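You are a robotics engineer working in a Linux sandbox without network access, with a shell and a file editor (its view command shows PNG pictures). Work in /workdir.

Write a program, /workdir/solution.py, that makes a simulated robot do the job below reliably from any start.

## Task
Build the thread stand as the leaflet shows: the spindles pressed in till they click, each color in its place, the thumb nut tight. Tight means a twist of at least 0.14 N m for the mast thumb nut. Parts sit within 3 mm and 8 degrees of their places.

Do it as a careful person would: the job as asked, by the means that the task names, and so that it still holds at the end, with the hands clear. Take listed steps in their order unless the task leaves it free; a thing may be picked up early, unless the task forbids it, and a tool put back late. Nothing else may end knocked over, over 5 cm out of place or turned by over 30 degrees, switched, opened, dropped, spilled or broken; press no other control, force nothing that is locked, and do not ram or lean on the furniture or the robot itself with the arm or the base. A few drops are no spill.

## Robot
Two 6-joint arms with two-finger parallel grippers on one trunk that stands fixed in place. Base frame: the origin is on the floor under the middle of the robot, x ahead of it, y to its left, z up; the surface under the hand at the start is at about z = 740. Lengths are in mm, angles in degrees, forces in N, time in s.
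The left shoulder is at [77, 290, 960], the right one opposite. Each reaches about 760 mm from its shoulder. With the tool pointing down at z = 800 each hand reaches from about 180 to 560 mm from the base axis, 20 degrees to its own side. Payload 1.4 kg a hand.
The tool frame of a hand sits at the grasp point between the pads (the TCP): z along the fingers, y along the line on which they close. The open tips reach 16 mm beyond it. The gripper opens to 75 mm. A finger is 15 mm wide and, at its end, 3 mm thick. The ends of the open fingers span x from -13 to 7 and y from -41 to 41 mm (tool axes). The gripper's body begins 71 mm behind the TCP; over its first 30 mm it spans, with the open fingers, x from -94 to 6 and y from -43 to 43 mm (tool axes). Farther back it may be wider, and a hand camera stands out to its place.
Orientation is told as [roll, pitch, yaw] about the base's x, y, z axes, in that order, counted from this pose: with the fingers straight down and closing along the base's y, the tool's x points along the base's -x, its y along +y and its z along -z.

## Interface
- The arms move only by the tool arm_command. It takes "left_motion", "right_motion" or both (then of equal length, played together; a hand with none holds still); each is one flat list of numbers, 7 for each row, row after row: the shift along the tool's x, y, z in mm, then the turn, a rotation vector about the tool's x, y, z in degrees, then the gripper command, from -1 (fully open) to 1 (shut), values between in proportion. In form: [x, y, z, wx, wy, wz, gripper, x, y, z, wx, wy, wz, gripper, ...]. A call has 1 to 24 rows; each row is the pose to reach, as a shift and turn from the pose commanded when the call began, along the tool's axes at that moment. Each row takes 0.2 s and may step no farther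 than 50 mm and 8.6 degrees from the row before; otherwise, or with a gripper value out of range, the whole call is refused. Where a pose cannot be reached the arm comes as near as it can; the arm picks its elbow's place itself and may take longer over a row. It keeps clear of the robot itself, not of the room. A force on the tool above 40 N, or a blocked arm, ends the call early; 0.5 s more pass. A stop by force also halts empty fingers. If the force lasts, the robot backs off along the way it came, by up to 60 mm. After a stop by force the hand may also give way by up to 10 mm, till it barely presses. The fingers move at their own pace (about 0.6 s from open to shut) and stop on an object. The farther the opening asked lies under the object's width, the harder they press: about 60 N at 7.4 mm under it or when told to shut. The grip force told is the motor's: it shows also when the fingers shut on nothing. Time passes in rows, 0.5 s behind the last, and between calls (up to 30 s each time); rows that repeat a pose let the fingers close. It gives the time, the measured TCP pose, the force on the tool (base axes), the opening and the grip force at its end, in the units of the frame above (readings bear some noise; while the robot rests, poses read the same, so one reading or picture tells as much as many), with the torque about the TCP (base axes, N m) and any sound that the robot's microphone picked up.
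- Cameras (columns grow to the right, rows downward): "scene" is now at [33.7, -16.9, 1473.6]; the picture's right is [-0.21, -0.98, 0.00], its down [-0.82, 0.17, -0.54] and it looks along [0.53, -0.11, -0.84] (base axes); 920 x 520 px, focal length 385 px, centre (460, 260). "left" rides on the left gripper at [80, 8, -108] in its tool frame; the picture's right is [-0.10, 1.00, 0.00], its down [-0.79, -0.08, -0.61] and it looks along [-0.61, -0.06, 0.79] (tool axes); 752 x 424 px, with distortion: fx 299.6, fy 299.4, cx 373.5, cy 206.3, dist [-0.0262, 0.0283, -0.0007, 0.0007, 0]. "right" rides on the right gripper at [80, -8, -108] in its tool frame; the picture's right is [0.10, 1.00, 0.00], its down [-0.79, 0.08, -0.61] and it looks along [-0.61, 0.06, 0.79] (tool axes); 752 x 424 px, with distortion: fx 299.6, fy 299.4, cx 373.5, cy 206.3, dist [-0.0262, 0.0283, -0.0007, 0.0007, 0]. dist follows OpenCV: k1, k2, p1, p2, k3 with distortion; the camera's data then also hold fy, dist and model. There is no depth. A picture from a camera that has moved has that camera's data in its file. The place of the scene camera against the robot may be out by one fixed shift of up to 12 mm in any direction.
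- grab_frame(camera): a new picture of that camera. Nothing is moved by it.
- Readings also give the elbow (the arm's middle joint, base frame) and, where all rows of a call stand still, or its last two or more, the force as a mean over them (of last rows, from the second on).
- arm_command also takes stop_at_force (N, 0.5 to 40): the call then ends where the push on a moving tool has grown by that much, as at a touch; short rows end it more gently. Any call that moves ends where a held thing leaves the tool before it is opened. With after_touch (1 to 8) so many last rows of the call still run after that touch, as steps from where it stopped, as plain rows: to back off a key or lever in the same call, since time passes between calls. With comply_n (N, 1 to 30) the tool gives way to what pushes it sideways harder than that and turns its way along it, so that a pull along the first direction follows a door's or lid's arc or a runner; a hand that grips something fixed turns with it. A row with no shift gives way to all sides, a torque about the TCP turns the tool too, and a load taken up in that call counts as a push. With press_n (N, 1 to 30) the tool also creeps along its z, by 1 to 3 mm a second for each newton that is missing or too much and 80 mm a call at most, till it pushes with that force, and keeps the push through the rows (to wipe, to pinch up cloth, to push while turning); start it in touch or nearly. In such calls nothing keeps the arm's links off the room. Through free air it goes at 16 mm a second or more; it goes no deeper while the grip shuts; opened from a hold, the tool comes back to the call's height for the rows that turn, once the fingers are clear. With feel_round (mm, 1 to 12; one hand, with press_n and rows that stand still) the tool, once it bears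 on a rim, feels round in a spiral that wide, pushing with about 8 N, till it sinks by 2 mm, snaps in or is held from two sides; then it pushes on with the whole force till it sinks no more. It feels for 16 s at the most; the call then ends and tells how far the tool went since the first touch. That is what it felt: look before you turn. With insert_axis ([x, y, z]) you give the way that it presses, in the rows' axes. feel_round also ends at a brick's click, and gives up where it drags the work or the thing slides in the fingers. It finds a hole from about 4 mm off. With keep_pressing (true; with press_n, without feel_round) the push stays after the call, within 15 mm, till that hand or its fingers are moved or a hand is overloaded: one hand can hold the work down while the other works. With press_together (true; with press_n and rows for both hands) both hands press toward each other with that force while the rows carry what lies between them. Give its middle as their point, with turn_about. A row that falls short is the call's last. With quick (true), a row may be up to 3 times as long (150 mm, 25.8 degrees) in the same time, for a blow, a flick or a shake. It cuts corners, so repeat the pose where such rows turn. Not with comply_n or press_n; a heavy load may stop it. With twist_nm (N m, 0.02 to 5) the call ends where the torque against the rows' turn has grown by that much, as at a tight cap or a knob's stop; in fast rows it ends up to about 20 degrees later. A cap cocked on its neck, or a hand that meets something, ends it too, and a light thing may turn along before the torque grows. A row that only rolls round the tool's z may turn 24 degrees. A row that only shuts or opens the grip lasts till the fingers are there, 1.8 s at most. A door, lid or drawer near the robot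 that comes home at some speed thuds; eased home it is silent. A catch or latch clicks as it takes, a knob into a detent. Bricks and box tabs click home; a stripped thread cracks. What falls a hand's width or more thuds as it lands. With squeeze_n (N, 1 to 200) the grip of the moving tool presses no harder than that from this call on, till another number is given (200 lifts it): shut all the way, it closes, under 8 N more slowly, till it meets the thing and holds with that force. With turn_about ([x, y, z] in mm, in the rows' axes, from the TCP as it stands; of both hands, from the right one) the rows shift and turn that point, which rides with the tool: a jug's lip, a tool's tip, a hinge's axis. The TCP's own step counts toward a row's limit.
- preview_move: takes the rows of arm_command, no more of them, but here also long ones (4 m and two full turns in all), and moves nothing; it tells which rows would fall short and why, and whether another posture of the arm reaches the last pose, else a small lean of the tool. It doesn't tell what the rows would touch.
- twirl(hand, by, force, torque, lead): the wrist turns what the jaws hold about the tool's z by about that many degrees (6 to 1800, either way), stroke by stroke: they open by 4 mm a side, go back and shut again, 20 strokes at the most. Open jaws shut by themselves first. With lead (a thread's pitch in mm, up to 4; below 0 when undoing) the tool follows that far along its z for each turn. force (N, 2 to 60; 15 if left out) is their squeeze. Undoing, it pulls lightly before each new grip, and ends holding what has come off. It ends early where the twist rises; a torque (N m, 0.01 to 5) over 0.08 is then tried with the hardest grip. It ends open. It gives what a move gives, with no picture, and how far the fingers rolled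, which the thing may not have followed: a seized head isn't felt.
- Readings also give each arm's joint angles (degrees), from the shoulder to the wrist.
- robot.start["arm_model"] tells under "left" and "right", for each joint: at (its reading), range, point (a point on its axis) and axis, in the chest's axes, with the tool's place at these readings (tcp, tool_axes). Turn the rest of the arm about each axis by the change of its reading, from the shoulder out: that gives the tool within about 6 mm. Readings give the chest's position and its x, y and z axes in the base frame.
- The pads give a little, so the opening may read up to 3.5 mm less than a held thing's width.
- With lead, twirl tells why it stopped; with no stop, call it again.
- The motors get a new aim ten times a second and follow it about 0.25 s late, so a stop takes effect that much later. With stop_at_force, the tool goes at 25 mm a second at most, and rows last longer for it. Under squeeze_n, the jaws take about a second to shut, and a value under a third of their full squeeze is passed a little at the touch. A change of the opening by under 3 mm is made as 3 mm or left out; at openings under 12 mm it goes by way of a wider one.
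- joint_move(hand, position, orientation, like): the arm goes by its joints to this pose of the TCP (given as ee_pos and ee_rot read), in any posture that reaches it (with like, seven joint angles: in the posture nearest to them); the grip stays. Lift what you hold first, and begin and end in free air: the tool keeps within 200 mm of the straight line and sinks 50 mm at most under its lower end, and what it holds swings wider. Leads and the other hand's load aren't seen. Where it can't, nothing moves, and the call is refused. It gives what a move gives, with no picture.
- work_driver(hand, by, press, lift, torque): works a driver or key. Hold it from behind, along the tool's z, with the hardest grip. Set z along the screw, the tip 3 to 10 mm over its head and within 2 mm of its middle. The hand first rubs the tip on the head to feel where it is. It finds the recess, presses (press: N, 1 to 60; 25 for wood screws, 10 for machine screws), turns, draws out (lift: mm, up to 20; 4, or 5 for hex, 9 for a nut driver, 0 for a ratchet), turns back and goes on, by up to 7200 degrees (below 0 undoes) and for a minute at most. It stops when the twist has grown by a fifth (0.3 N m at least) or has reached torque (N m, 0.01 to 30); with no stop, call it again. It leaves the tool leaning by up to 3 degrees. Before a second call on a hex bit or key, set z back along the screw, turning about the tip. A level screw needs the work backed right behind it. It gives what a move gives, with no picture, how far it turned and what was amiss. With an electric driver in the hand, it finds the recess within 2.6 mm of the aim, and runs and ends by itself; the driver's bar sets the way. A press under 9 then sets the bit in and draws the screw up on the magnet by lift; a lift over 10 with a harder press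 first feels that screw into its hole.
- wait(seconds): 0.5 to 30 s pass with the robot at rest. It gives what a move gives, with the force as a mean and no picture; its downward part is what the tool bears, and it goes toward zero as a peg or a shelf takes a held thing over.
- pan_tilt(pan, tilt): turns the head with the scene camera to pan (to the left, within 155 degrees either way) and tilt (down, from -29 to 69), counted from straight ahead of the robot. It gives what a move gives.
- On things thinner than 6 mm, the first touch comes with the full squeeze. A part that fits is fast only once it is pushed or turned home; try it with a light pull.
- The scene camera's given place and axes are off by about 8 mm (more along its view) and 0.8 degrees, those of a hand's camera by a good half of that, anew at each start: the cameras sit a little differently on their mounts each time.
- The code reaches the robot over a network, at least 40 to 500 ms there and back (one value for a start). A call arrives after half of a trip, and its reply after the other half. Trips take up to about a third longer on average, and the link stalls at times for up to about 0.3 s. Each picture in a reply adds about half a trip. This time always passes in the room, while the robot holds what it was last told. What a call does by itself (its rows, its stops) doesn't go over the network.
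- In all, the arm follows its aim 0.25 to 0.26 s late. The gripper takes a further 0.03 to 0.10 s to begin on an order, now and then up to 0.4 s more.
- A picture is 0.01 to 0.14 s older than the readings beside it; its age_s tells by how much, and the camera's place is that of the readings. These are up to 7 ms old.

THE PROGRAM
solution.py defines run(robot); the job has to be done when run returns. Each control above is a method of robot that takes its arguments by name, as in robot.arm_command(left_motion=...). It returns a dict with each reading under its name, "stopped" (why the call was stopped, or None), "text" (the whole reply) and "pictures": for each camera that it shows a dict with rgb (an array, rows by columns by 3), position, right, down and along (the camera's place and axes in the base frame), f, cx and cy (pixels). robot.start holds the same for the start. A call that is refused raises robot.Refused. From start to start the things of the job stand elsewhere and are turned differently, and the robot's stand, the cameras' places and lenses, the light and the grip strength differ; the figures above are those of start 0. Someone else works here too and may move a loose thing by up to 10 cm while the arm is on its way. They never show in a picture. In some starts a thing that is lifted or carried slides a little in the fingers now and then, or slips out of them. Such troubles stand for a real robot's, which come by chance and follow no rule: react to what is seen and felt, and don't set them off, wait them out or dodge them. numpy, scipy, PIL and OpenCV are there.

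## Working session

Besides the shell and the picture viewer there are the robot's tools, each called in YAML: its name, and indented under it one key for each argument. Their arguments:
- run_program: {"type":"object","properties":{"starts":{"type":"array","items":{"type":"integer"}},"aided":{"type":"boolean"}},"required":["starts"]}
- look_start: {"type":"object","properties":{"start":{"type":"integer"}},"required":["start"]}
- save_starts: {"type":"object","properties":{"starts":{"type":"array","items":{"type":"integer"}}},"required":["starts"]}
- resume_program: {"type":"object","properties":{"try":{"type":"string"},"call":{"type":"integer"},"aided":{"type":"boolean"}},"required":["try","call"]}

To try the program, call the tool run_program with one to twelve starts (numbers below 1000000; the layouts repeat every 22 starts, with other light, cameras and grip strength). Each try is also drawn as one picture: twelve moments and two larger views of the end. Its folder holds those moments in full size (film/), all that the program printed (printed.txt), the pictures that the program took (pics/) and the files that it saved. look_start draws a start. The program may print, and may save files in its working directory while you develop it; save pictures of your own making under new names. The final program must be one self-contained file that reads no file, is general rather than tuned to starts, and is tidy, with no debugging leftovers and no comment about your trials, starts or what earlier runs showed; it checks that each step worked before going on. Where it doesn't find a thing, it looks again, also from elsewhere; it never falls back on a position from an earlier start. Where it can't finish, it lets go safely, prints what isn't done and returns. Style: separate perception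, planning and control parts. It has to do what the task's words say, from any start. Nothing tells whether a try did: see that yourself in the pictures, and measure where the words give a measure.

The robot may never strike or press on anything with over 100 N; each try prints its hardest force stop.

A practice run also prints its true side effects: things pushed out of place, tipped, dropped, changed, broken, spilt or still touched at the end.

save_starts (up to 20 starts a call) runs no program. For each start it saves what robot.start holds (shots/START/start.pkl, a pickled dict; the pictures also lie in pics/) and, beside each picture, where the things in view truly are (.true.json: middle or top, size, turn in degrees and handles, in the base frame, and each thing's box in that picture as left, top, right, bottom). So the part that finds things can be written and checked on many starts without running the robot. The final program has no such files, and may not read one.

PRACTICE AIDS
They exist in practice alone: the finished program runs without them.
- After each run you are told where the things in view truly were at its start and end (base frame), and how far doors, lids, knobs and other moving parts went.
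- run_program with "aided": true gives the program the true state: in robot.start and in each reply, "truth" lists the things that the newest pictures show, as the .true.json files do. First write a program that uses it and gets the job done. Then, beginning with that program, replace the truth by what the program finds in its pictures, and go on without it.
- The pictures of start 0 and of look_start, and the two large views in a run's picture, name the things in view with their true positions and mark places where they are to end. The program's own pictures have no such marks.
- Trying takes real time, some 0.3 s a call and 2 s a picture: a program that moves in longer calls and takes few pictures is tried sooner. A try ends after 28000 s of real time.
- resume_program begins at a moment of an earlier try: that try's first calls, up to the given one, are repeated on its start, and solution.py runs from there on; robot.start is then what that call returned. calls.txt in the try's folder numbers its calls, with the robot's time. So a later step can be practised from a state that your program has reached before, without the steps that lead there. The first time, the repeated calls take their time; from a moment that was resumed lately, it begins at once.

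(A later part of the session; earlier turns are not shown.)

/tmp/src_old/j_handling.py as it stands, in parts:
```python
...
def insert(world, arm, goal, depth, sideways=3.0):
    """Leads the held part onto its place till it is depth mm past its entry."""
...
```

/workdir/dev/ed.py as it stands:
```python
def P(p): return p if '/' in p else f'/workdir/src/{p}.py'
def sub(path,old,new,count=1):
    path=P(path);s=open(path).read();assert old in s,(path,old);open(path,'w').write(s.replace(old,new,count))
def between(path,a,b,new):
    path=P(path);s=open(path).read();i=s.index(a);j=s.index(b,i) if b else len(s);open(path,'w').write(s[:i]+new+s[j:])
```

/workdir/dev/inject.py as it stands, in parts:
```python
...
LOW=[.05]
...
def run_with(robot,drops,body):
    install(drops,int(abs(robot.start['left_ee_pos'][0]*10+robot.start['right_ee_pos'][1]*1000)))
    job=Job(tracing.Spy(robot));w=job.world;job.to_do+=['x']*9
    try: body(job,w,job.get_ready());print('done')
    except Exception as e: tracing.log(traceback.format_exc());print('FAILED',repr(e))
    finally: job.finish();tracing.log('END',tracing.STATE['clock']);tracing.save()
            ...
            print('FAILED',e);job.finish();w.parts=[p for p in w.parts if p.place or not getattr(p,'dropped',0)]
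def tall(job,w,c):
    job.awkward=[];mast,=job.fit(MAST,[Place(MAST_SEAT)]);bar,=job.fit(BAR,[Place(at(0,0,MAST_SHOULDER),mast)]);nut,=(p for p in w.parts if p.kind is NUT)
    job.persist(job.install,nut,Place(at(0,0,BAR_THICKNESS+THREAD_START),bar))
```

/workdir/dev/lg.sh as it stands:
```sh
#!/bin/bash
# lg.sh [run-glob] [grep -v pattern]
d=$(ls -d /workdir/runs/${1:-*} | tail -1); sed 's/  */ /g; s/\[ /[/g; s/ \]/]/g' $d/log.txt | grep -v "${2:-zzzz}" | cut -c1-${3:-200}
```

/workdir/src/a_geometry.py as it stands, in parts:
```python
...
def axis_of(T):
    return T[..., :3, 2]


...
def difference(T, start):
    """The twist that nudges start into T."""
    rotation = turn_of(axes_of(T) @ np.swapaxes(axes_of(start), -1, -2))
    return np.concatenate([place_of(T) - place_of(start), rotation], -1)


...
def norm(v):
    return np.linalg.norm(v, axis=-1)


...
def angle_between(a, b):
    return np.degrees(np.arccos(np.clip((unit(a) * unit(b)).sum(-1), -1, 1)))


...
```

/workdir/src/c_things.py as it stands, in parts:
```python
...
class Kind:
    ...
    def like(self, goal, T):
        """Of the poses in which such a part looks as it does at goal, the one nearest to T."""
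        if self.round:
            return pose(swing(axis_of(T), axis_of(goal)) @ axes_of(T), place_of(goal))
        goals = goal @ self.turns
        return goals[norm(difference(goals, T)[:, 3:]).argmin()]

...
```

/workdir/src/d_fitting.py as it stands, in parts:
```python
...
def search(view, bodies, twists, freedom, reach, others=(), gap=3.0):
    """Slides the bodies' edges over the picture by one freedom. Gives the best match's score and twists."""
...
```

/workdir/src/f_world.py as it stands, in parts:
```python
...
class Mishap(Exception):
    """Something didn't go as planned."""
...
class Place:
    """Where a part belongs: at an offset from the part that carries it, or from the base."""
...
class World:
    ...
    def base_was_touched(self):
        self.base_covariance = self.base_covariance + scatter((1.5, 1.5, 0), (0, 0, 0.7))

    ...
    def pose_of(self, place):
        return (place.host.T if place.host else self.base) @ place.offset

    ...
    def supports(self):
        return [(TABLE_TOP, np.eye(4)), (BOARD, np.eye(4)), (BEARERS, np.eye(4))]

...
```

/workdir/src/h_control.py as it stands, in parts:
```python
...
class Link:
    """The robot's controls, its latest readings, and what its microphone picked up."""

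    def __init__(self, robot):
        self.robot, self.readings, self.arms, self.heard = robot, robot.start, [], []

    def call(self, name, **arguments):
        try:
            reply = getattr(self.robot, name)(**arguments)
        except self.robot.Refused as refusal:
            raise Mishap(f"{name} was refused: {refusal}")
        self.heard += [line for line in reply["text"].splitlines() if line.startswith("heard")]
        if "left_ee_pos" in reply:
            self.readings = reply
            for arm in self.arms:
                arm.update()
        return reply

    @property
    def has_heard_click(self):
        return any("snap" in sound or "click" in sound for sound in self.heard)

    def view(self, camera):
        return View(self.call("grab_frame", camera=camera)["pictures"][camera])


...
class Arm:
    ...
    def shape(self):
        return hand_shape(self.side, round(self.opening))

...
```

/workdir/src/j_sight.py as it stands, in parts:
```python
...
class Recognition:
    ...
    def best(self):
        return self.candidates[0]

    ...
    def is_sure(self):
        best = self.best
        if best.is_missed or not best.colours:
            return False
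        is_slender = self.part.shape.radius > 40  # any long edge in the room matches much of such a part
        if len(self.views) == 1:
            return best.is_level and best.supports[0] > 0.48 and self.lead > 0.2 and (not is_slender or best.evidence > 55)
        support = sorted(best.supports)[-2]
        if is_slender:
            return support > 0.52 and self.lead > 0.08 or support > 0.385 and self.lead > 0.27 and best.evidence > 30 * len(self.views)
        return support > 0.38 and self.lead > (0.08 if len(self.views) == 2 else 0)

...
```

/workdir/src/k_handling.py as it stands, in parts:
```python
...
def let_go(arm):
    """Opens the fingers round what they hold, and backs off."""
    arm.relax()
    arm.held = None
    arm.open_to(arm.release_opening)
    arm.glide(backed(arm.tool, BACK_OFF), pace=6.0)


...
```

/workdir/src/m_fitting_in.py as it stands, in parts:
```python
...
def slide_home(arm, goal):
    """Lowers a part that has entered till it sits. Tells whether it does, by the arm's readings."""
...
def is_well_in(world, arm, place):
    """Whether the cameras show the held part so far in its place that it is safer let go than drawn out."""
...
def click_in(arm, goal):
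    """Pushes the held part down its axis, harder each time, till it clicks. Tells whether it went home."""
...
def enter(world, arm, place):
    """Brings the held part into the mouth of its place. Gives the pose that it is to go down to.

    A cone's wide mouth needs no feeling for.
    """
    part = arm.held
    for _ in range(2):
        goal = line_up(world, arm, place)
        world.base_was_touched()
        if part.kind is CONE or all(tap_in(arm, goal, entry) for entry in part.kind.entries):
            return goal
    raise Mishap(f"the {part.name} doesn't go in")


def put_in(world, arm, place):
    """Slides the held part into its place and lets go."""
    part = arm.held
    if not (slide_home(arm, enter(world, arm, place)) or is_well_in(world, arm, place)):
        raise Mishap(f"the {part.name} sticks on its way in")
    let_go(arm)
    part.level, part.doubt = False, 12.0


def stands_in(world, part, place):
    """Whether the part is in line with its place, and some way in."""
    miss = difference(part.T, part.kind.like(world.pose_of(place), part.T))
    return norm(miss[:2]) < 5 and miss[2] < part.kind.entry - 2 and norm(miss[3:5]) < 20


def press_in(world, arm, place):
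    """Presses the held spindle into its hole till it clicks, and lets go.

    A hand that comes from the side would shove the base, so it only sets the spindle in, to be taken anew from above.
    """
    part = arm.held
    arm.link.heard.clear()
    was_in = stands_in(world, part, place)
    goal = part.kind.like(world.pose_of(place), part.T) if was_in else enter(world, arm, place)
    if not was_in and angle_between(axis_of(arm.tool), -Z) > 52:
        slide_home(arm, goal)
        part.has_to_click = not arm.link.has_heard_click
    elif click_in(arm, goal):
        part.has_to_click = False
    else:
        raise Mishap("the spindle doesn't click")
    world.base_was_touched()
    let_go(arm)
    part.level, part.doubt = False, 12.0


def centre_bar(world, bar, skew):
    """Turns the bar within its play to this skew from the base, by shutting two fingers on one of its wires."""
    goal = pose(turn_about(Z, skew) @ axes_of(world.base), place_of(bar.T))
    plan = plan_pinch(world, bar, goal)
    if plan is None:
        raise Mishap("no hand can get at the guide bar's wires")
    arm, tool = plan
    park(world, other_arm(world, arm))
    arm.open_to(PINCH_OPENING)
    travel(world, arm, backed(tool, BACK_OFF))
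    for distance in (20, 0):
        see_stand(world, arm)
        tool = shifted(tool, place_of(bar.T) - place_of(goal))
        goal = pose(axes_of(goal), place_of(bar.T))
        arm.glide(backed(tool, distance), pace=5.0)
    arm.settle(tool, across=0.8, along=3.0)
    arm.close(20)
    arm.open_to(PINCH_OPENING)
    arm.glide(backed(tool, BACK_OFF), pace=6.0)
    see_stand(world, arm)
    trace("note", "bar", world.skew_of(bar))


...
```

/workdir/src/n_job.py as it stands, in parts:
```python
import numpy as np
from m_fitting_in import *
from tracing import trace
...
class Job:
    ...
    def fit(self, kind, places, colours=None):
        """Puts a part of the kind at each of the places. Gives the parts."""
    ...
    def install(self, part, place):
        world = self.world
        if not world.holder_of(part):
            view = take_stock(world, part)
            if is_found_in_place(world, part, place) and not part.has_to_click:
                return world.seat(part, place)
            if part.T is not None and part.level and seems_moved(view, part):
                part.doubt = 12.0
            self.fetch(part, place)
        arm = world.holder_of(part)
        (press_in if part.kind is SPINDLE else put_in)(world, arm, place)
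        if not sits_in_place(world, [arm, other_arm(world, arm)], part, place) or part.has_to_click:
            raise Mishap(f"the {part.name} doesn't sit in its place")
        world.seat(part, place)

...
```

run_program:
  starts: [1,2,7,15]
  aided: true

```text
start 1: the program ran to its end; ended at 1491 s after 600 calls; force stops 0; side effects: none; picture: runs/039_start1/film.png
truly, at the start (base frame, mm): cone holder middle [548.0, 371.0, 754.0], turned -76.0 degrees; red thread cone middle [450.0, -256.0, 769.0], turned -145.0 degrees; cone holder middle [573.0, 223.0, 765.0], turned 135.0 degrees; yellow thread cone middle [483.0, -364.0, 780.0], turned -15.0 degrees; cone holder middle [695.0, 317.0, 765.0], turned 121.0 degrees; blue thread cone middle [594.0, -220.0, 780.0], turned 43.0 degrees; square mast middle [688.0, 164.0, 765.0], turned 44.0 degrees; guide bar middle [677.0, -220.0, 763.0], turned -90.0 degrees; wound bobbin middle [468.0, -104.0, 751.0], turned -84.0 degrees; spindle middle [523.0, 232.0, 797.0], turned -90.0 degrees; spindle middle [523.0, 190.0, 797.0], turned -90.0 degrees; spindle middle [523.0, 148.0, 797.0], turned -90.0 degrees; mast thumb nut middle [424.0, 102.0, 747.0], turned 159.0 degrees; jar sealer head middle [370.0, 770.0, 1027.0], slid to 0.2 (shut 0.0, open 36.0); thread stand base middle [554.0, -20.0, 771.0], turned -90.0 degrees; jar sealer middle [415.0, 780.0, 970.0], turned 0.0 degrees
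truly, at the end (base frame, mm): cone holder middle [548.0, 371.0, 754.0], turned -76.0 degrees; red thread cone middle [380.0, -263.0, 769.0], turned -147.0 degrees; cone holder middle [573.0, 223.0, 765.0], turned 135.0 degrees; yellow thread cone middle [483.0, -364.0, 780.0], turned -15.0 degrees; cone holder middle [695.0, 317.0, 765.0], turned 121.0 degrees; blue thread cone middle [594.0, -220.0, 780.0], turned 43.0 degrees; square mast middle [592.0, -20.0, 866.0], turned 0.0 degrees; guide bar middle [677.0, -220.0, 763.0], turned -90.0 degrees; wound bobbin middle [468.0, -104.0, 750.0], turned -85.0 degrees; spindle middle [528.0, 55.0, 799.0], turned 78.0 degrees; spindle middle [528.0, -20.0, 799.0], turned -108.0 degrees; spindle middle [528.0, -95.0, 799.0], turned -101.0 degrees; mast thumb nut middle [425.0, 102.0, 747.0], turned 159.0 degrees; jar sealer head middle [370.0, 770.0, 1027.0], slid to 0.2 (shut 0.0, open 36.0); jar sealer middle [415.0, 780.0, 970.0], turned 0.0 degrees
truly, parts that move: jar sealer head slides from 0 (shut) to 36 (open) mm: 0.2 at the start, 0.2 to 0.2 on the way, 0.2 at the end
/workdir/runs/039_start1
done

start 2: the program ran to its end; ended at 1107 s after 457 calls; force stops 0; side effects: none; picture: runs/039_start2/film.png
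truly, at the start (base frame, mm): cone holder middle [472.0, 355.0, 765.0], turned -104.0 degrees; red thread cone middle [484.0, -203.0, 780.0], turned 100.0 degrees; yellow thread cone middle [483.0, -283.0, 780.0], turned 136.0 degrees; cone holder middle [702.0, 136.0, 754.0], turned -140.0 degrees; blue thread cone middle [351.0, 112.0, 769.0], turned 130.0 degrees; square mast middle [588.0, 215.0, 765.0], turned 44.0 degrees; guide bar middle [577.0, -170.0, 763.0], turned -90.0 degrees; wound bobbin middle [333.0, -46.0, 746.0], turned 22.0 degrees; spindle middle [423.0, 282.0, 797.0], turned -90.0 degrees; spindle middle [423.0, 240.0, 797.0], turned -90.0 degrees; spindle middle [423.0, 198.0, 797.0], turned -90.0 degrees; mast thumb nut middle [397.0, -180.0, 758.0], turned 94.0 degrees; thread stand base middle [455.0, 30.0, 771.0], turned -90.0 degrees; thread stand parts board middle [508.0, 30.0, 753.0], turned -90.0 degrees; yellow t-shirt middle [610.0, -456.0, 768.0], its own corners (two of the hem, then the upper outer ends) [[547.0, -438.0, 742.0], [575.0, -525.0, 742.0], [606.0, -552.0, 741.0], [566.0, -374.0, 741.0]], the middle of its top edge [709.0, -477.0, 742.0], 20% lying open
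truly, at the end (base frame, mm): cone holder middle [472.0, 359.0, 765.0], turned -101.0 degrees; red thread cone middle [484.0, -203.0, 780.0], turned 100.0 degrees; cone holder middle [564.0, 401.0, 762.0], turned 12.0 degrees; yellow thread cone middle [483.0, -283.0, 780.0], turned 136.0 degrees; cone holder middle [702.0, 136.0, 754.0], turned -140.0 degrees; blue thread cone middle [351.0, 113.0, 769.0], turned 132.0 degrees; square mast middle [493.0, 30.0, 866.0], turned 0.0 degrees; guide bar middle [577.0, -170.0, 763.0], turned -90.0 degrees; wound bobbin middle [333.0, -46.0, 746.0], turned 22.0 degrees; spindle middle [430.0, 105.0, 799.0], turned 101.0 degrees; spindle middle [429.0, 30.0, 799.0], turned 39.0 degrees; spindle middle [429.0, -45.0, 799.0], turned -116.0 degrees; mast thumb nut middle [397.0, -180.0, 758.0], turned 94.0 degrees; canning lid middle [530.0, 730.0, 951.0], turned -10.0 degrees; jar sealer middle [315.0, 830.0, 970.0], turned 0.0 degrees; new plum jam jar middle [530.0, 730.0, 896.0], turned -10.0 degrees
truly, parts that move: jar sealer head slides from 0 (shut) to 36 (open) mm: 0.2 at the start, 0.2 to 0.2 on the way, 0.2 at the end
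/workdir/runs/039_start2
done

start 7: the program ran to its end; ended at 799 s after 372 calls; force stops 0; side effects: none; picture: runs/039_start7/film.png
truly, at the start (base frame, mm): cone holder middle [496.0, 313.0, 754.0], turned -161.0 degrees; red thread cone middle [581.0, -415.0, 780.0], turned -107.0 degrees; cone holder middle [416.0, 241.0, 761.0], turned 175.0 degrees; yellow thread cone middle [466.0, -218.0, 780.0], turned -86.0 degrees; cone holder middle [590.0, 177.0, 765.0], turned -169.0 degrees; blue thread cone middle [381.0, -207.0, 769.0], turned 165.0 degrees; square mast middle [638.0, 114.0, 765.0], turned 44.0 degrees; guide bar middle [627.0, -270.0, 763.0], turned -90.0 degrees; wound bobbin middle [407.0, 3.0, 746.0], turned -12.0 degrees; spindle middle [473.0, 182.0, 797.0], turned -90.0 degrees; spindle middle [473.0, 140.0, 797.0], turned -90.0 degrees; spindle middle [473.0, 98.0, 797.0], turned -90.0 degrees; mast thumb nut middle [436.0, -340.0, 758.0], turned 118.0 degrees; jar sealer head middle [320.0, 721.0, 1027.0], slid to 0.2 (shut 0.0, open 36.0); thread stand base middle [504.0, -70.0, 771.0], turned -90.0 degrees; jar sealer middle [365.0, 730.0, 970.0], turned 0.0 degrees
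truly, at the end (base frame, mm): cone holder middle [496.0, 313.0, 754.0], turned -161.0 degrees; red thread cone middle [581.0, -415.0, 780.0], turned -107.0 degrees; cone holder middle [416.0, 241.0, 761.0], turned 175.0 degrees; yellow thread cone middle [466.0, -218.0, 780.0], turned -86.0 degrees; cone holder middle [590.0, 177.0, 765.0], turned -169.0 degrees; blue thread cone middle [381.0, -207.0, 769.0], turned 165.0 degrees; square mast middle [638.0, 114.0, 765.0], turned 44.0 degrees; guide bar middle [627.0, -270.0, 763.0], turned -90.0 degrees; wound bobbin middle [407.0, 3.0, 746.0], turned -12.0 degrees; spindle middle [473.0, 182.0, 797.0], turned -90.0 degrees; spindle middle [473.0, 140.0, 797.0], turned -90.0 degrees; spindle middle [473.0, 98.0, 797.0], turned -90.0 degrees; mast thumb nut middle [436.0, -340.0, 758.0], turned 118.0 degrees; jar sealer head middle [320.0, 721.0, 1027.0], slid to 0.2 (shut 0.0, open 36.0); jar sealer middle [365.0, 730.0, 970.0], turned 0.0 degrees; canning lid middle [580.0, 630.0, 951.0], turned -10.0 degrees
truly, parts that move: jar sealer head slides from 0 (shut) to 36 (open) mm: 0.2 at the start, 0.2 to 0.2 on the way, 0.2 at the end; jar sealer pump slides from 0 (shut) to 40 (open) mm: -0 at the start, -0 to -0 on the way, -0 at the end
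/workdir/runs/039_start7
FAILED Mishap("the blue cone doesn't show anywhere")

start 15: the program ran to its end; ended at 1059 s after 478 calls; force stops 0; side effects: none; picture: runs/039_start15/film.png
truly, at the start (base frame, mm): cone holder middle [682.0, 164.0, 765.0], turned -101.0 degrees; red thread cone middle [375.0, -219.0, 769.0], turned -3.0 degrees; cone holder middle [434.0, 201.0, 765.0], turned -65.0 degrees; cone holder middle [558.0, 277.0, 754.0], turned -163.0 degrees; blue thread cone middle [381.0, -317.0, 769.0], turned -16.0 degrees; square mast middle [638.0, 64.0, 765.0], turned 45.0 degrees; guide bar middle [627.0, -320.0, 763.0], turned -90.0 degrees; wound bobbin middle [370.0, -69.0, 746.0], turned -37.0 degrees; spindle middle [473.0, 132.0, 797.0], turned -90.0 degrees; spindle middle [473.0, 90.0, 797.0], turned -90.0 degrees; spindle middle [473.0, 48.0, 797.0], turned -90.0 degrees; mast thumb nut middle [465.0, -319.0, 758.0], turned -148.0 degrees; jar sealer middle [365.0, 680.0, 970.0], turned 0.0 degrees; jar sealer pump middle [435.0, 700.0, 996.0], slid to -0.0 (shut 0.0, open 40.0); thread stand base middle [504.0, -120.0, 771.0], turned -90.0 degrees; canning lid middle [580.0, 580.0, 951.0], turned -10.0 degrees
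truly, at the end (base frame, mm): cone holder middle [682.0, 164.0, 765.0], turned -101.0 degrees; red thread cone middle [375.0, -219.0, 769.0], turned -3.0 degrees; cone holder middle [434.0, 201.0, 765.0], turned -65.0 degrees; yellow thread cone middle [537.0, -307.0, 780.0], turned -20.0 degrees; cone holder middle [558.0, 277.0, 754.0], turned -163.0 degrees; blue thread cone middle [381.0, -317.0, 769.0], turned -16.0 degrees; square mast middle [543.0, -120.0, 866.0], turned -90.0 degrees; guide bar middle [627.0, -320.0, 763.0], turned -90.0 degrees; wound bobbin middle [370.0, -69.0, 746.0], turned -37.0 degrees; spindle middle [479.0, -45.0, 799.0], turned -85.0 degrees; spindle middle [479.0, -120.0, 799.0], turned -102.0 degrees; spindle middle [479.0, -195.0, 799.0], turned 120.0 degrees; mast thumb nut middle [465.0, -319.0, 758.0], turned -148.0 degrees; jar sealer head middle [320.0, 671.0, 1027.0], slid to 0.2 (shut 0.0, open 36.0); jar sealer middle [365.0, 680.0, 970.0], turned 0.0 degrees; jar sealer pump middle [435.0, 700.0, 996.0], slid to -0.0 (shut 0.0, open 40.0)
truly, parts that move: jar sealer pump slides from 0 (shut) to 40 (open) mm: -0 at the start, -0 to -0 on the way, -0 at the end; jar sealer head slides from 0 (shut) to 36 (open) mm: 0.2 at the start, 0.2 to 0.2 on the way, 0.2 at the end
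/workdir/runs/039_start15
done
```

```bash
cd /workdir; dev/lg.sh 039_start7 "lookout" 150 | awk -F'[# ]' '$2>=36 && $2<110' | cut -c1-150 | head -50
```

```text
#36 look 9 l sup 0.75/200 0.72/342 ign 0 tw [0.6 0. -0.1 -0.1 -0.1 0.1]
#36 recognise bobbin [9] sup [0.54] lvl True lead 0.58 ev 83 - [-97. 73. -5.] err[0.3 0.4 -0.1] tilt 0.0/0
#39 look 10 l sup 0.65/50 0.76/334 ign 0 tw [0.6 0.5 0.8 0.1 -0.1 0.1]
#39 recognise bobbin [9, 10] sup [0.55 0.47] lvl True lead 0.59 ev 133 SURE [-98. 73. -5.] err[-0.1 0.4 0.3] tilt 0.1/0
#41 look 11 r sup 0.74/266 0.67/294 ign 0 tw [1.4 -1.6 0.3 0.1 0. -0.3]
#41 recognise cone holder [11] sup [0.72] lvl False lead 0.12 ev 32 - [-124. -135. 2.] err[-209.8 -381.8 -12.] tilt 141.1/0
#44 look 12 r sup 0.64/109 0.72/335 ign 0 tw [-1.3 -0.2 1.4 0.1 -0.1 -0.7]
#44 recognise cone holder [11, 12] sup [0.65 0.45] lvl False lead 0.12 ev 28 SURE [-125. -140. 9.] err[-210.2 -387.4 -5.1] tilt 13.0/0
#47 look 13 r sup 0.75/226 0.68/245 ign 0 tw [-0.2 0.2 0.3 0.1 -0. -0.2]
#47 recognise blue cone [13] sup [0.37] lvl False lead 1.00 ev 30 - [-103. -137. 23.] err[22.1 0.3 3.2] tilt 37.8/0
#49 look 14 r sup 0.63/100 0.74/321 ign 0 tw [-2.4 1.1 -0.6 0.2 0.5 0.3]
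#49 recognise blue cone [13, 14] sup [0.16 0.29] lvl False lead 1.00 ev 14 - [-129. -130. 25.] err[-6.7 8. 6.2] tilt 60.0/0
#51 look 15 r sup 0.74/263 0.71/324 ign 0 tw [0.1 -1.3 0. -0. -0.1 -0.2]
#51 recognise yellow cone [15] sup [0.6] lvl True lead 0.70 ev 117 SURE [-37. -148. 31.] err[0.8 0.4 -0.1] tilt 0.2/0
#54 look 16 r sup 0.66/116 0.72/231 ign 0 tw [-1.8 -3.6 0. 0. -0.1 -0.1]
#54 recognise thumb nut [16] sup [0.67] lvl True lead 0.22 ev 73 SURE [-68. -270. 8.] err[0.6 -0.1 0.6] tilt 0.0/0
#56 look 17 r sup 0.43/29 ign 2 tw [0.1 -0.7 0.4 0. -0. -0.]
#56 recognise red cone [17] sup [0.75] lvl True lead 0.66 ev 166 SURE [77. -344. 31.] err[0.7 0.6 -0.1] tilt 0.1/0
#61 base 0.7819203658592373 [0.75 0.1 0. 0. 0. -0.05]
#63 look 18 r sup 0.74/240 0.67/244 ign 0 tw [0.2 0.3 -0.1 0. 0. -0.1]
#63 recognise blue cone [18] sup [0.55] lvl False lead 1.00 ev 69 - [-114. -133. 22.] err[10.3 3.9 2.4] tilt 22.2/0
#65 look 19 r sup 0.66/96 0.75/316 ign 0 tw [0. -0.5 -0.2 0. 0. -0.1]
#65 recognise blue cone [18, 19] sup [0.58 0.36] lvl False lead 1.00 ev 116 - [-117. -134. 20.] err[7.5 2.9 0.6] tilt 15.2/0
#68 look 20 r sup 0.74/110 0.75/189 ign 0 tw [0. -0.6 -0.3 -0. 0. -0.1]
#68 recognise blue cone [18, 19, 20] sup [0.1 0.09 0.45] lvl False lead 1.00 ev 10 - [-109. -138. 12.] err[12.3 -1.2 -5.8] tilt 80.2/0
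#70 look 21 r sup 0.71/212 0.63/213 ign 0 tw [0.5 0.9 0.4 0. -0. -0.]
#72 look 22 r sup 0.71/245 0.59/160 ign 0 tw [-0.1 0.3 -0.2 -0. 0.1 -0.]
#74 look 23 r sup 0.72/161 0.64/260 ign 0 tw [0. 0.3 -0.5 0.1 0. -0.1]
#74 recognise blue cone [23] sup [0.81] lvl True lead 0.00 ev 0 - [-123. -137. 20.] err[0.6 0.2 -0.2] tilt 0.1/0
#76 look 24 r sup 0.74/175 0.67/282 ign 0 tw [0. 1.6 0.2 0. -0.1 0.5]
#78 look 25 r sup 0.74/249 0.63/216 ign 0 tw [-0.4 -0.1 0. -0.1 0. -0.1]
#78 recognise blue cone [25] sup [0.77] lvl True lead 0.00 ev 0 - [-123. -137. 20.] err[0.4 0.2 -0.] tilt 0.0/0
#80 look 26 r sup 0.77/240 0.73/386 ign 0 tw [0.8 -0.4 0.2 -0. -0.1 -0.]
#82 look 27 r sup 0.61/141 0.70/293 ign 0 tw [-1.3 -1.3 1. 0.1 0. -0.2]
#84 look 28 r sup 0.63/66 0.59/62 ign 0 tw [1.3 1. -0.9 -0. 0.1 0.2]
#86 look 29 r sup 0.54/134 0.63/91 ign 0 tw [0.4 2.8 -0.5 -0.1 0.4 0.4]
#88 look 30 l sup 0.73/228 0.63/137 ign 0 tw [-0.6 0.3 0. 0.1 0.2 -0.]
#90 look 31 l sup 0.73/142 0.69/287 ign 0 tw [-0.2 -0.6 -0.5 -0.1 0. 0.]
#92 look 32 l sup 0.75/244 0.73/190 ign 0 tw [0.6 -0.3 -0. -0. 0. -0.]
#92 MISHAP the blue cone doesn't show anywhere @ search_for < make_sure_of
#96 base 0.7776788049616644 [0.76 0.21 0. 0. 0. -0.01]
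#97 base 0.7762633778229323 [0.73 0.15 0. 0. -0. -0.04]
#99 look 33 r sup 0.75/235 0.67/241 ign 0 tw [-0.2 -0.2 -0. 0. 0. -0.1]
#99 recognise blue cone [33] sup [0.34] lvl False lead 1.00 ev 24 - [-103. -135. 24.] err[21.6 2. 5.] tilt 39.8/0
#101 look 34 r sup 0.64/100 0.75/312 ign 0 tw [-0.2 -0.5 -0.2 -0. 0.1 -0.]
#101 recognise blue cone [33, 34] sup [0.33 0.23] lvl False lead 0.61 ev 30 - [-106. -137. 26.] err[19.3 0.2 6.7] tilt 38.5/0
#103 look 35 r sup 0.73/207 0.63/215 ign 0 tw [-0. 0.3 0. 0.1 0. -0.1]
#105 look 36 r sup 0.73/241 0.60/161 ign 0 tw [-0.1 0.4 0.2 -0. 0. 0.]
#107 look 37 r sup 0.74/171 0.68/278 ign 0 tw [-0.1 0.7 0.1 0. -0. 0.1]
#109 look 38 r sup 0.73/248 0.63/217 ign 0 tw [-0.3 0.7 -0. 0. 0. 0.1]
```

```bash
cd /workdir; cat > /tmp/rs2.py <<'E'
import re,glob,sys,collections
import numpy as np
D=collections.defaultdict(list)
for f in sorted(glob.glob('runs/02[4-9]*/log.txt')+glob.glob('runs/0[3-9]*/log.txt')):
    for l in open(f):
        m=re.search(r'recognise ([a-z ]+) \[.*?\] sup \[(.*?)\] lvl (\w+) lead (\S+) ev (\d+) (\S+) \[(.*?)\] err\[(.*?)\] tilt (\S+)/(\S+)',l)
        if m and m[6]=='SURE':
            s=[float(x) for x in m[2].split()];e=np.linalg.norm([float(x) for x in m[8].split()]);k=m[1].split()[-1]
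            ok=e<10 and (abs(float(m[9])-float(m[10]))<15 or k=='bobbin')
            D[k,ok].append((round(int(m[5])/len(s)),len(s),float(m[4]),f[5:-8]+l.split()[0]))
for k in sorted(D): x=sorted(D[k]);print(k,len(x),[t[:3] for t in x[:7]] if k[1] else x)
E
python3 /tmp/rs2.py; for s in 1 2 15; do echo == $s; dev/lg.sh 039_start$s "look" 150 | awk -F'[# ]' '$2>=60' | grep "STEP\|MISHAP\|INJECT\|PLAN\|DRAG\|slid\|pulled" | grep -v "slipped out" | sed 's/ @ .*//; s/ hold az.*//; s/ push.*//' | cut -c1-100; done
```

```text
('bar', True) 1 [(165, 2, 0.37)]
('bobbin', True) 46 [(66, 2, 0.59), (68, 2, 0.56), (69, 2, 0.61), (70, 2, 0.63), (72, 1, 0.31), (74, 1, 0.43), (79, 1, 0.28)]
('cone', True) 137 [(67, 1, 0.51), (79, 1, 0.44), (79, 1, 0.53), (83, 1, 0.58), (87, 1, 0.62), (88, 2, 0.72), (91, 1, 0.55)]
('holder', np.False_) 5 [(13, 3, 0.29, '030_start66#866'), (14, 2, 0.12, '039_start7#44'), (15, 3, 0.03, '030_start66#412'), (25, 3, 0.05, '030_start66#703'), (64, 2, 0.25, '027_start0#468')]
('holder', True) 152 [(58, 2, 0.47), (64, 2, 0.37), (64, 2, 0.43), (64, 2, 0.44), (67, 1, 0.47), (70, 2, 0.61), (71, 1, 0.87)]
('mast', True) 6 [(40, 3, 0.26), (40, 3, 0.37), (54, 1, 0.27), (56, 1, 0.3), (56, 1, 0.31), (144, 1, 0.24)]
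('nut', True) 45 [(60, 2, 0.41), (62, 2, 0.71), (64, 2, 0.36), (64, 2, 0.41), (64, 2, 0.43), (65, 1, 0.34), (66, 2, 0.45)]
('spindle', np.False_) 14 [(27, 1, 1.0, '037_start7#291'), (29, 1, 0.23, '037_start15#429'), (29, 1, 1.0, '037_start2#210'), (30, 1, 0.56, '037_start1#635'), (40, 2, 0.12, '024_start12#217'), (40, 2, 1.0, '024_start12#250'), (40, 3, 0.05, '037_start7#633'), (43, 2, 0.26, '037_start1#406'), (46, 2, 1.0, '024_start12#244'), (49, 3, 0.07, '037_start15#369'), (52, 3, 0.05, '037_start15#558'), (54, 2, 1.0, '024_start12#263'), (55, 2, 1.0, '024_start12#270'), (56, 2, 1.0, '024_start12#256')]
('spindle', True) 46 [(34, 2, 0.57), (35, 3, 0.3), (35, 3, 0.5), (39, 3, 0.61), (42, 2, 0.37), (43, 3, 0.61), (44, 2, 0.61)]
== 1
#107 slid off[-0.9 -0.7 -0.6 0.2 0.2 -0.2]
#112 STEP mast clock 254.8 real 329 cpu 37
#119 PLAN spindle [-31. 252. 47.] left final=True cost 0.1 az-10 tilt35 lean0
#132 INJECT drop spindle [-13. 101. 115.]
#155 PLAN spindle [-241. -17. -4.] right final=True cost 12.7 az-116 tilt23 lean-0
#180 slid off[4.9 4.5 12.5 1.4 -1.4 0.2]
#189 MISHAP the spindle doesn't sit in its place
#218 PLAN spindle [47. 99. 15.] None
#218 DRAG spindle [47. 99. 15.] left az-24 tilt48 lean0 [51. 137. 0.]
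#229 slid off[1.5 -0.5 1.1 -0.2 -0.3 0.4]
#242 PLAN spindle [110. 119. 6.] None
#242 DRAG spindle [110. 119. 6.] left az-40 tilt48 lean0 [-24. 135. 0.]
#252 slid off[-1.2 -5.5 -2.5 -0.2 -0.2 -0.1]
#266 PLAN spindle [111. 124. 6.] None
#266 DRAG spindle [111. 124. 6.] left az-39 tilt48 lean0 [-55. 85. 0.]
#275 slid off[1.6 -7. 1.7 -0.6 -0.6 -0.3]
#292 PLAN spindle [72. 151. 6.] left final=False cost 14.9 az47 tilt38 lean-2
#310 MISHAP the fingers missed the spindle
#320 PLAN spindle [90. 151. 9.] left final=False cost 7.1 az11 tilt20 lean-20
#352 PLAN spindle [-159. 432. -4.] left final=True cost 7.6 az150 tilt26 lean-0
#383 slid off[-0.8 -0.7 1.3 -0.2 -0.1 -0.2]
#388 MISHAP the spindle doesn't sit in its place
#401 PLAN spindle [-26. 75. 50.] left final=True cost 0.2 az-30 tilt35 lean0
#421 STEP spindle clock 1056.9 real 1417 cpu 141
#425 PLAN spindle [-31. 210. 47.] left final=True cost 0.4 az-10 tilt40 lean0
#438 INJECT drop spindle [-21. 18. 101.]
#440 INJECT failed to drop
#463 STEP spindle clock 1149.0 real 1572 cpu 148
#470 PLAN spindle [-31. 168. 47.] left final=True cost 0.5 az-20 tilt40 lean0
#483 INJECT drop spindle [-44. -53. 127.]
#506 PLAN spindle [-185. 128. -4.] left final=False cost 4.4 az165 tilt3 lean0
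#531 PLAN spindle [-159. 431. -4.] left final=True cost 8.8 az149 tilt26 lean-0
#559 slid off[-0.9 -0.2 0.8 -0. 0. 0.1]
#564 MISHAP the spindle doesn't sit in its place
#576 PLAN spindle [-26. -75. 50.] right final=True cost 0.1 az30 tilt35 lean-0
#596 STEP spindle clock 1477.5 real 1952 cpu 186
== 2
#99 slid off[-0.9 -1.2 -0.1 -0.3 0.3 -0.3]
#104 STEP mast clock 231.4 real 311 cpu 31
#110 PLAN spindle [-31. 252. 47.] left final=True cost 0.1 az0 tilt35 lean0
#122 INJECT drop spindle [-13. 85. 136.]
#147 PLAN spindle [-71. 87. 12.] right final=False cost 13.4 az87 tilt50 lean-44
#162 MISHAP the fingers missed the spindle
#173 PLAN spindle [-72. 85. 11.] right final=False cost 14.0 az75 tilt52 lean-51
#203 PLAN spindle [-57. -421. -4.] right final=True cost 8.6 az120 tilt29 lean0
#230 slid off[0.3 0.3 1. 0.1 0. 0.]
#235 MISHAP the spindle doesn't sit in its place
#246 PLAN spindle [-25. 75. 50.] left final=True cost 0.2 az-31 tilt35 lean-0
#268 STEP spindle clock 653.7 real 825 cpu 75
#271 PLAN spindle [-31. 210. 47.] left final=True cost 0.5 az-10 tilt45 lean0
#282 INJECT drop spindle [11. 168. 204.]
#290 PLAN spindle [44. 279. 7.] left final=True cost 11.5 az-106 tilt23 lean-0
#313 MISHAP the spindle doesn't show in the hand
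#347 PLAN spindle [-162. 381. -4.] left final=True cost 8.0 az180 tilt32 lean0
#378 slid off[-0.3 0. 0.9 -0. -0.2 0.]
#383 MISHAP the spindle doesn't sit in its place
#393 PLAN spindle [-25. 0. 50.] left final=True cost 0.8 az-40 tilt45 lean0
#411 STEP spindle clock 994.1 real 1274 cpu 118
#415 PLAN spindle [-31. 168. 47.] left final=True cost 0.6 az-20 tilt35 lean0
#428 INJECT drop spindle [-32. -66. 106.]
#430 INJECT failed to drop
#452 STEP spindle clock 1087.6 real 1420 cpu 126
== 15
#60 PLAN mast [134. 184. 14.] left final=True cost 6.9 az0 tilt30 lean30
#93 slid off[-0.5 -0. -0.8 0.2 0.3 -0.1]
#98 STEP mast clock 203.0 real 266 cpu 31
#103 PLAN spindle [-31. 252. 47.] left final=True cost 0.5 az-20 tilt40 lean0
#115 INJECT drop spindle [-10. 85. 92.]
#134 PLAN spindle [-6. 33. 24.] left final=False cost 9.9 az-53 tilt37 lean1
#141 MISHAP the spindle isn't where it was
#151 PLAN spindle [1. 35. 25.] left final=False cost 11.5 az-99 tilt47 lean-1
#183 PLAN spindle [-157. 158. -4.] left final=True cost 10.8 az90 tilt23 lean-0
#209 slid off[-0.3 0.8 1.3 -0.3 0.2 -0.1]
#214 MISHAP the spindle doesn't sit in its place
#227 PLAN spindle [-25. 75. 50.] right final=True cost 0.4 az40 tilt35 lean0
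#247 STEP spindle clock 555.3 real 700 cpu 80
#251 PLAN spindle [-31. 210. 47.] left final=True cost 1.0 az-30 tilt45 lean0
#262 INJECT drop spindle [12. 145. 256.]
#276 PLAN spindle [98. 269. 7.] left final=False cost 8.4 az34 tilt27 lean-1
#307 PLAN spindle [-160. 159. -5.] left final=True cost 11.4 az90 tilt23 lean0
#342 slid off[1.1 -0.3 1. -0.1 -0.1 0.1]
#347 MISHAP the spindle doesn't sit in its place
#358 PLAN spindle [-26. 0. 50.] right final=True cost 0.2 az20 tilt40 lean0
#379 STEP spindle clock 844.0 real 1088 cpu 122
#381 PLAN spindle [-31. 168. 47.] right final=True cost 0.5 az50 tilt35 lean0
#397 INJECT drop spindle [-32. 1. 178.]
#407 PLAN spindle [-111. -23. 0.] right final=True cost 7.7 az135 tilt21 lean10
#437 slid off[-0.1 -0.2 1.6 -0.1 -0.5 0.]
#443 MISHAP the spindle doesn't sit in its place
#455 PLAN spindle [-25. -75. 50.] right final=True cost 0.0 az20 tilt35 lean0
#475 STEP spindle clock 1049.5 real 1383 cpu 142
```

```bash
cd /workdir; export OMP_NUM_THREADS=1 OPENBLAS_NUM_THREADS=1; cat > /tmp/e4.py <<'E'
import sys;sys.path.insert(0,'dev')
from ed import *
between('m_fitting_in','def put_in(','def centre_bar(','''def stands_in(world, part, place):
    """Whether the part is in line with its place, and some way in."""
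    miss = difference(part.T, part.kind.like(world.pose_of(place), part.T))
    return norm(miss[:2]) < 5 and miss[2] < part.kind.entry - 2 and norm(miss[3:5]) < 20


def put_in(world, arm, place):
    """Fits the held part to its place and lets go.

    A hand that pressed a spindle from the side would shove the base; it only sets it in, to be taken anew from above.
    """
    part = arm.held
    arm.link.heard.clear()
    was_in = part.has_to_click and stands_in(world, part, place)
    goal = part.kind.like(world.pose_of(place), part.T) if was_in else enter(world, arm, place)
    if was_in or part.has_to_click and angle_between(axis_of(arm.tool), -Z) < 52:
        if not click_in(arm, goal):
            raise Mishap(f"the {part.name} doesn't click")
        part.has_to_click = False
    elif slide_home(arm, goal) or is_well_in(world, arm, place):
        part.has_to_click &= not arm.link.has_heard_click
    else:
        raise Mishap(f"the {part.name} sticks on its way in")
    world.base_was_touched()
    let_go(arm)
    part.level, part.doubt = False, 12.0


''')
sub('m_fitting_in','''        raise Mishap(f"the {part.name} sticks on its way in")
    world.base_was_touched()
''','''        raise Mishap(f"the {part.name} sticks on its way in")
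''')
sub('m_fitting_in','''        if not click_in(arm, goal):
''','''        world.base_was_touched()
        if not click_in(arm, goal):
''')
sub('n_job','(press_in if part.kind is SPINDLE else put_in)(world, arm, place)','put_in(world, arm, place)')
between('j_sight','        if best.is_missed or not best.colours:','\n    @property\n    def is_hopeless','''        if best.is_missed or not best.colours or best.evidence < max(30 * len(self.views), 52):
            return False
        if len(self.views) == 1:
            return best.is_level and best.supports[0] > 0.48 and self.lead > 0.2
        support = sorted(best.supports)[-2]
        is_slender = self.part.shape.radius > 40  # any long edge in the room matches much of such a part
        return support > 0.38 and self.lead > (0.27 if is_slender and support < 0.52 else 0.08 if len(self.views) == 2 else 0.02)
''')
sub('dev/inject.py','def tall(job,w,c):','''def rounds(job,w,c):
    n_job.ATTEMPTS=6;job.fit(BOBBIN,[Place(BOBBIN_SEAT)]);job.fit(MAST,[Place(MAST_SEAT)]);sp=job.fit(SPINDLE,[Place(s) for s in SPINDLE_SEATS])
    hs=job.fit(HOLDER,[Place(at(0,0,COLLAR),s) for s in sp]);job.fit(CONE,[Place(at(0,0,FLANGE),h) for h in hs],c)
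def tall(job,w,c):
    n_job.ATTEMPTS=5''')
E
python3 /tmp/e4.py; cat > solution.py <<'E'
import sys,os;sys.path[:0]=['/workdir/src','/workdir/dev']
import inject
def run(robot):
    n=int(os.getcwd().split('start')[-1]);inject.LOW[0]=.2
    if n in (12,17): inject.run_with(robot,{'bobbin':1,'cone holder':3,'cone':3},inject.rounds)
    else: inject.run_with(robot,{'mast':1,'guide bar':1,'thumb nut':1},inject.tall)
E
python3 -c "
import sys;sys.path[:0]=['src','dev'];import inject"
```

```text
(no output)
```

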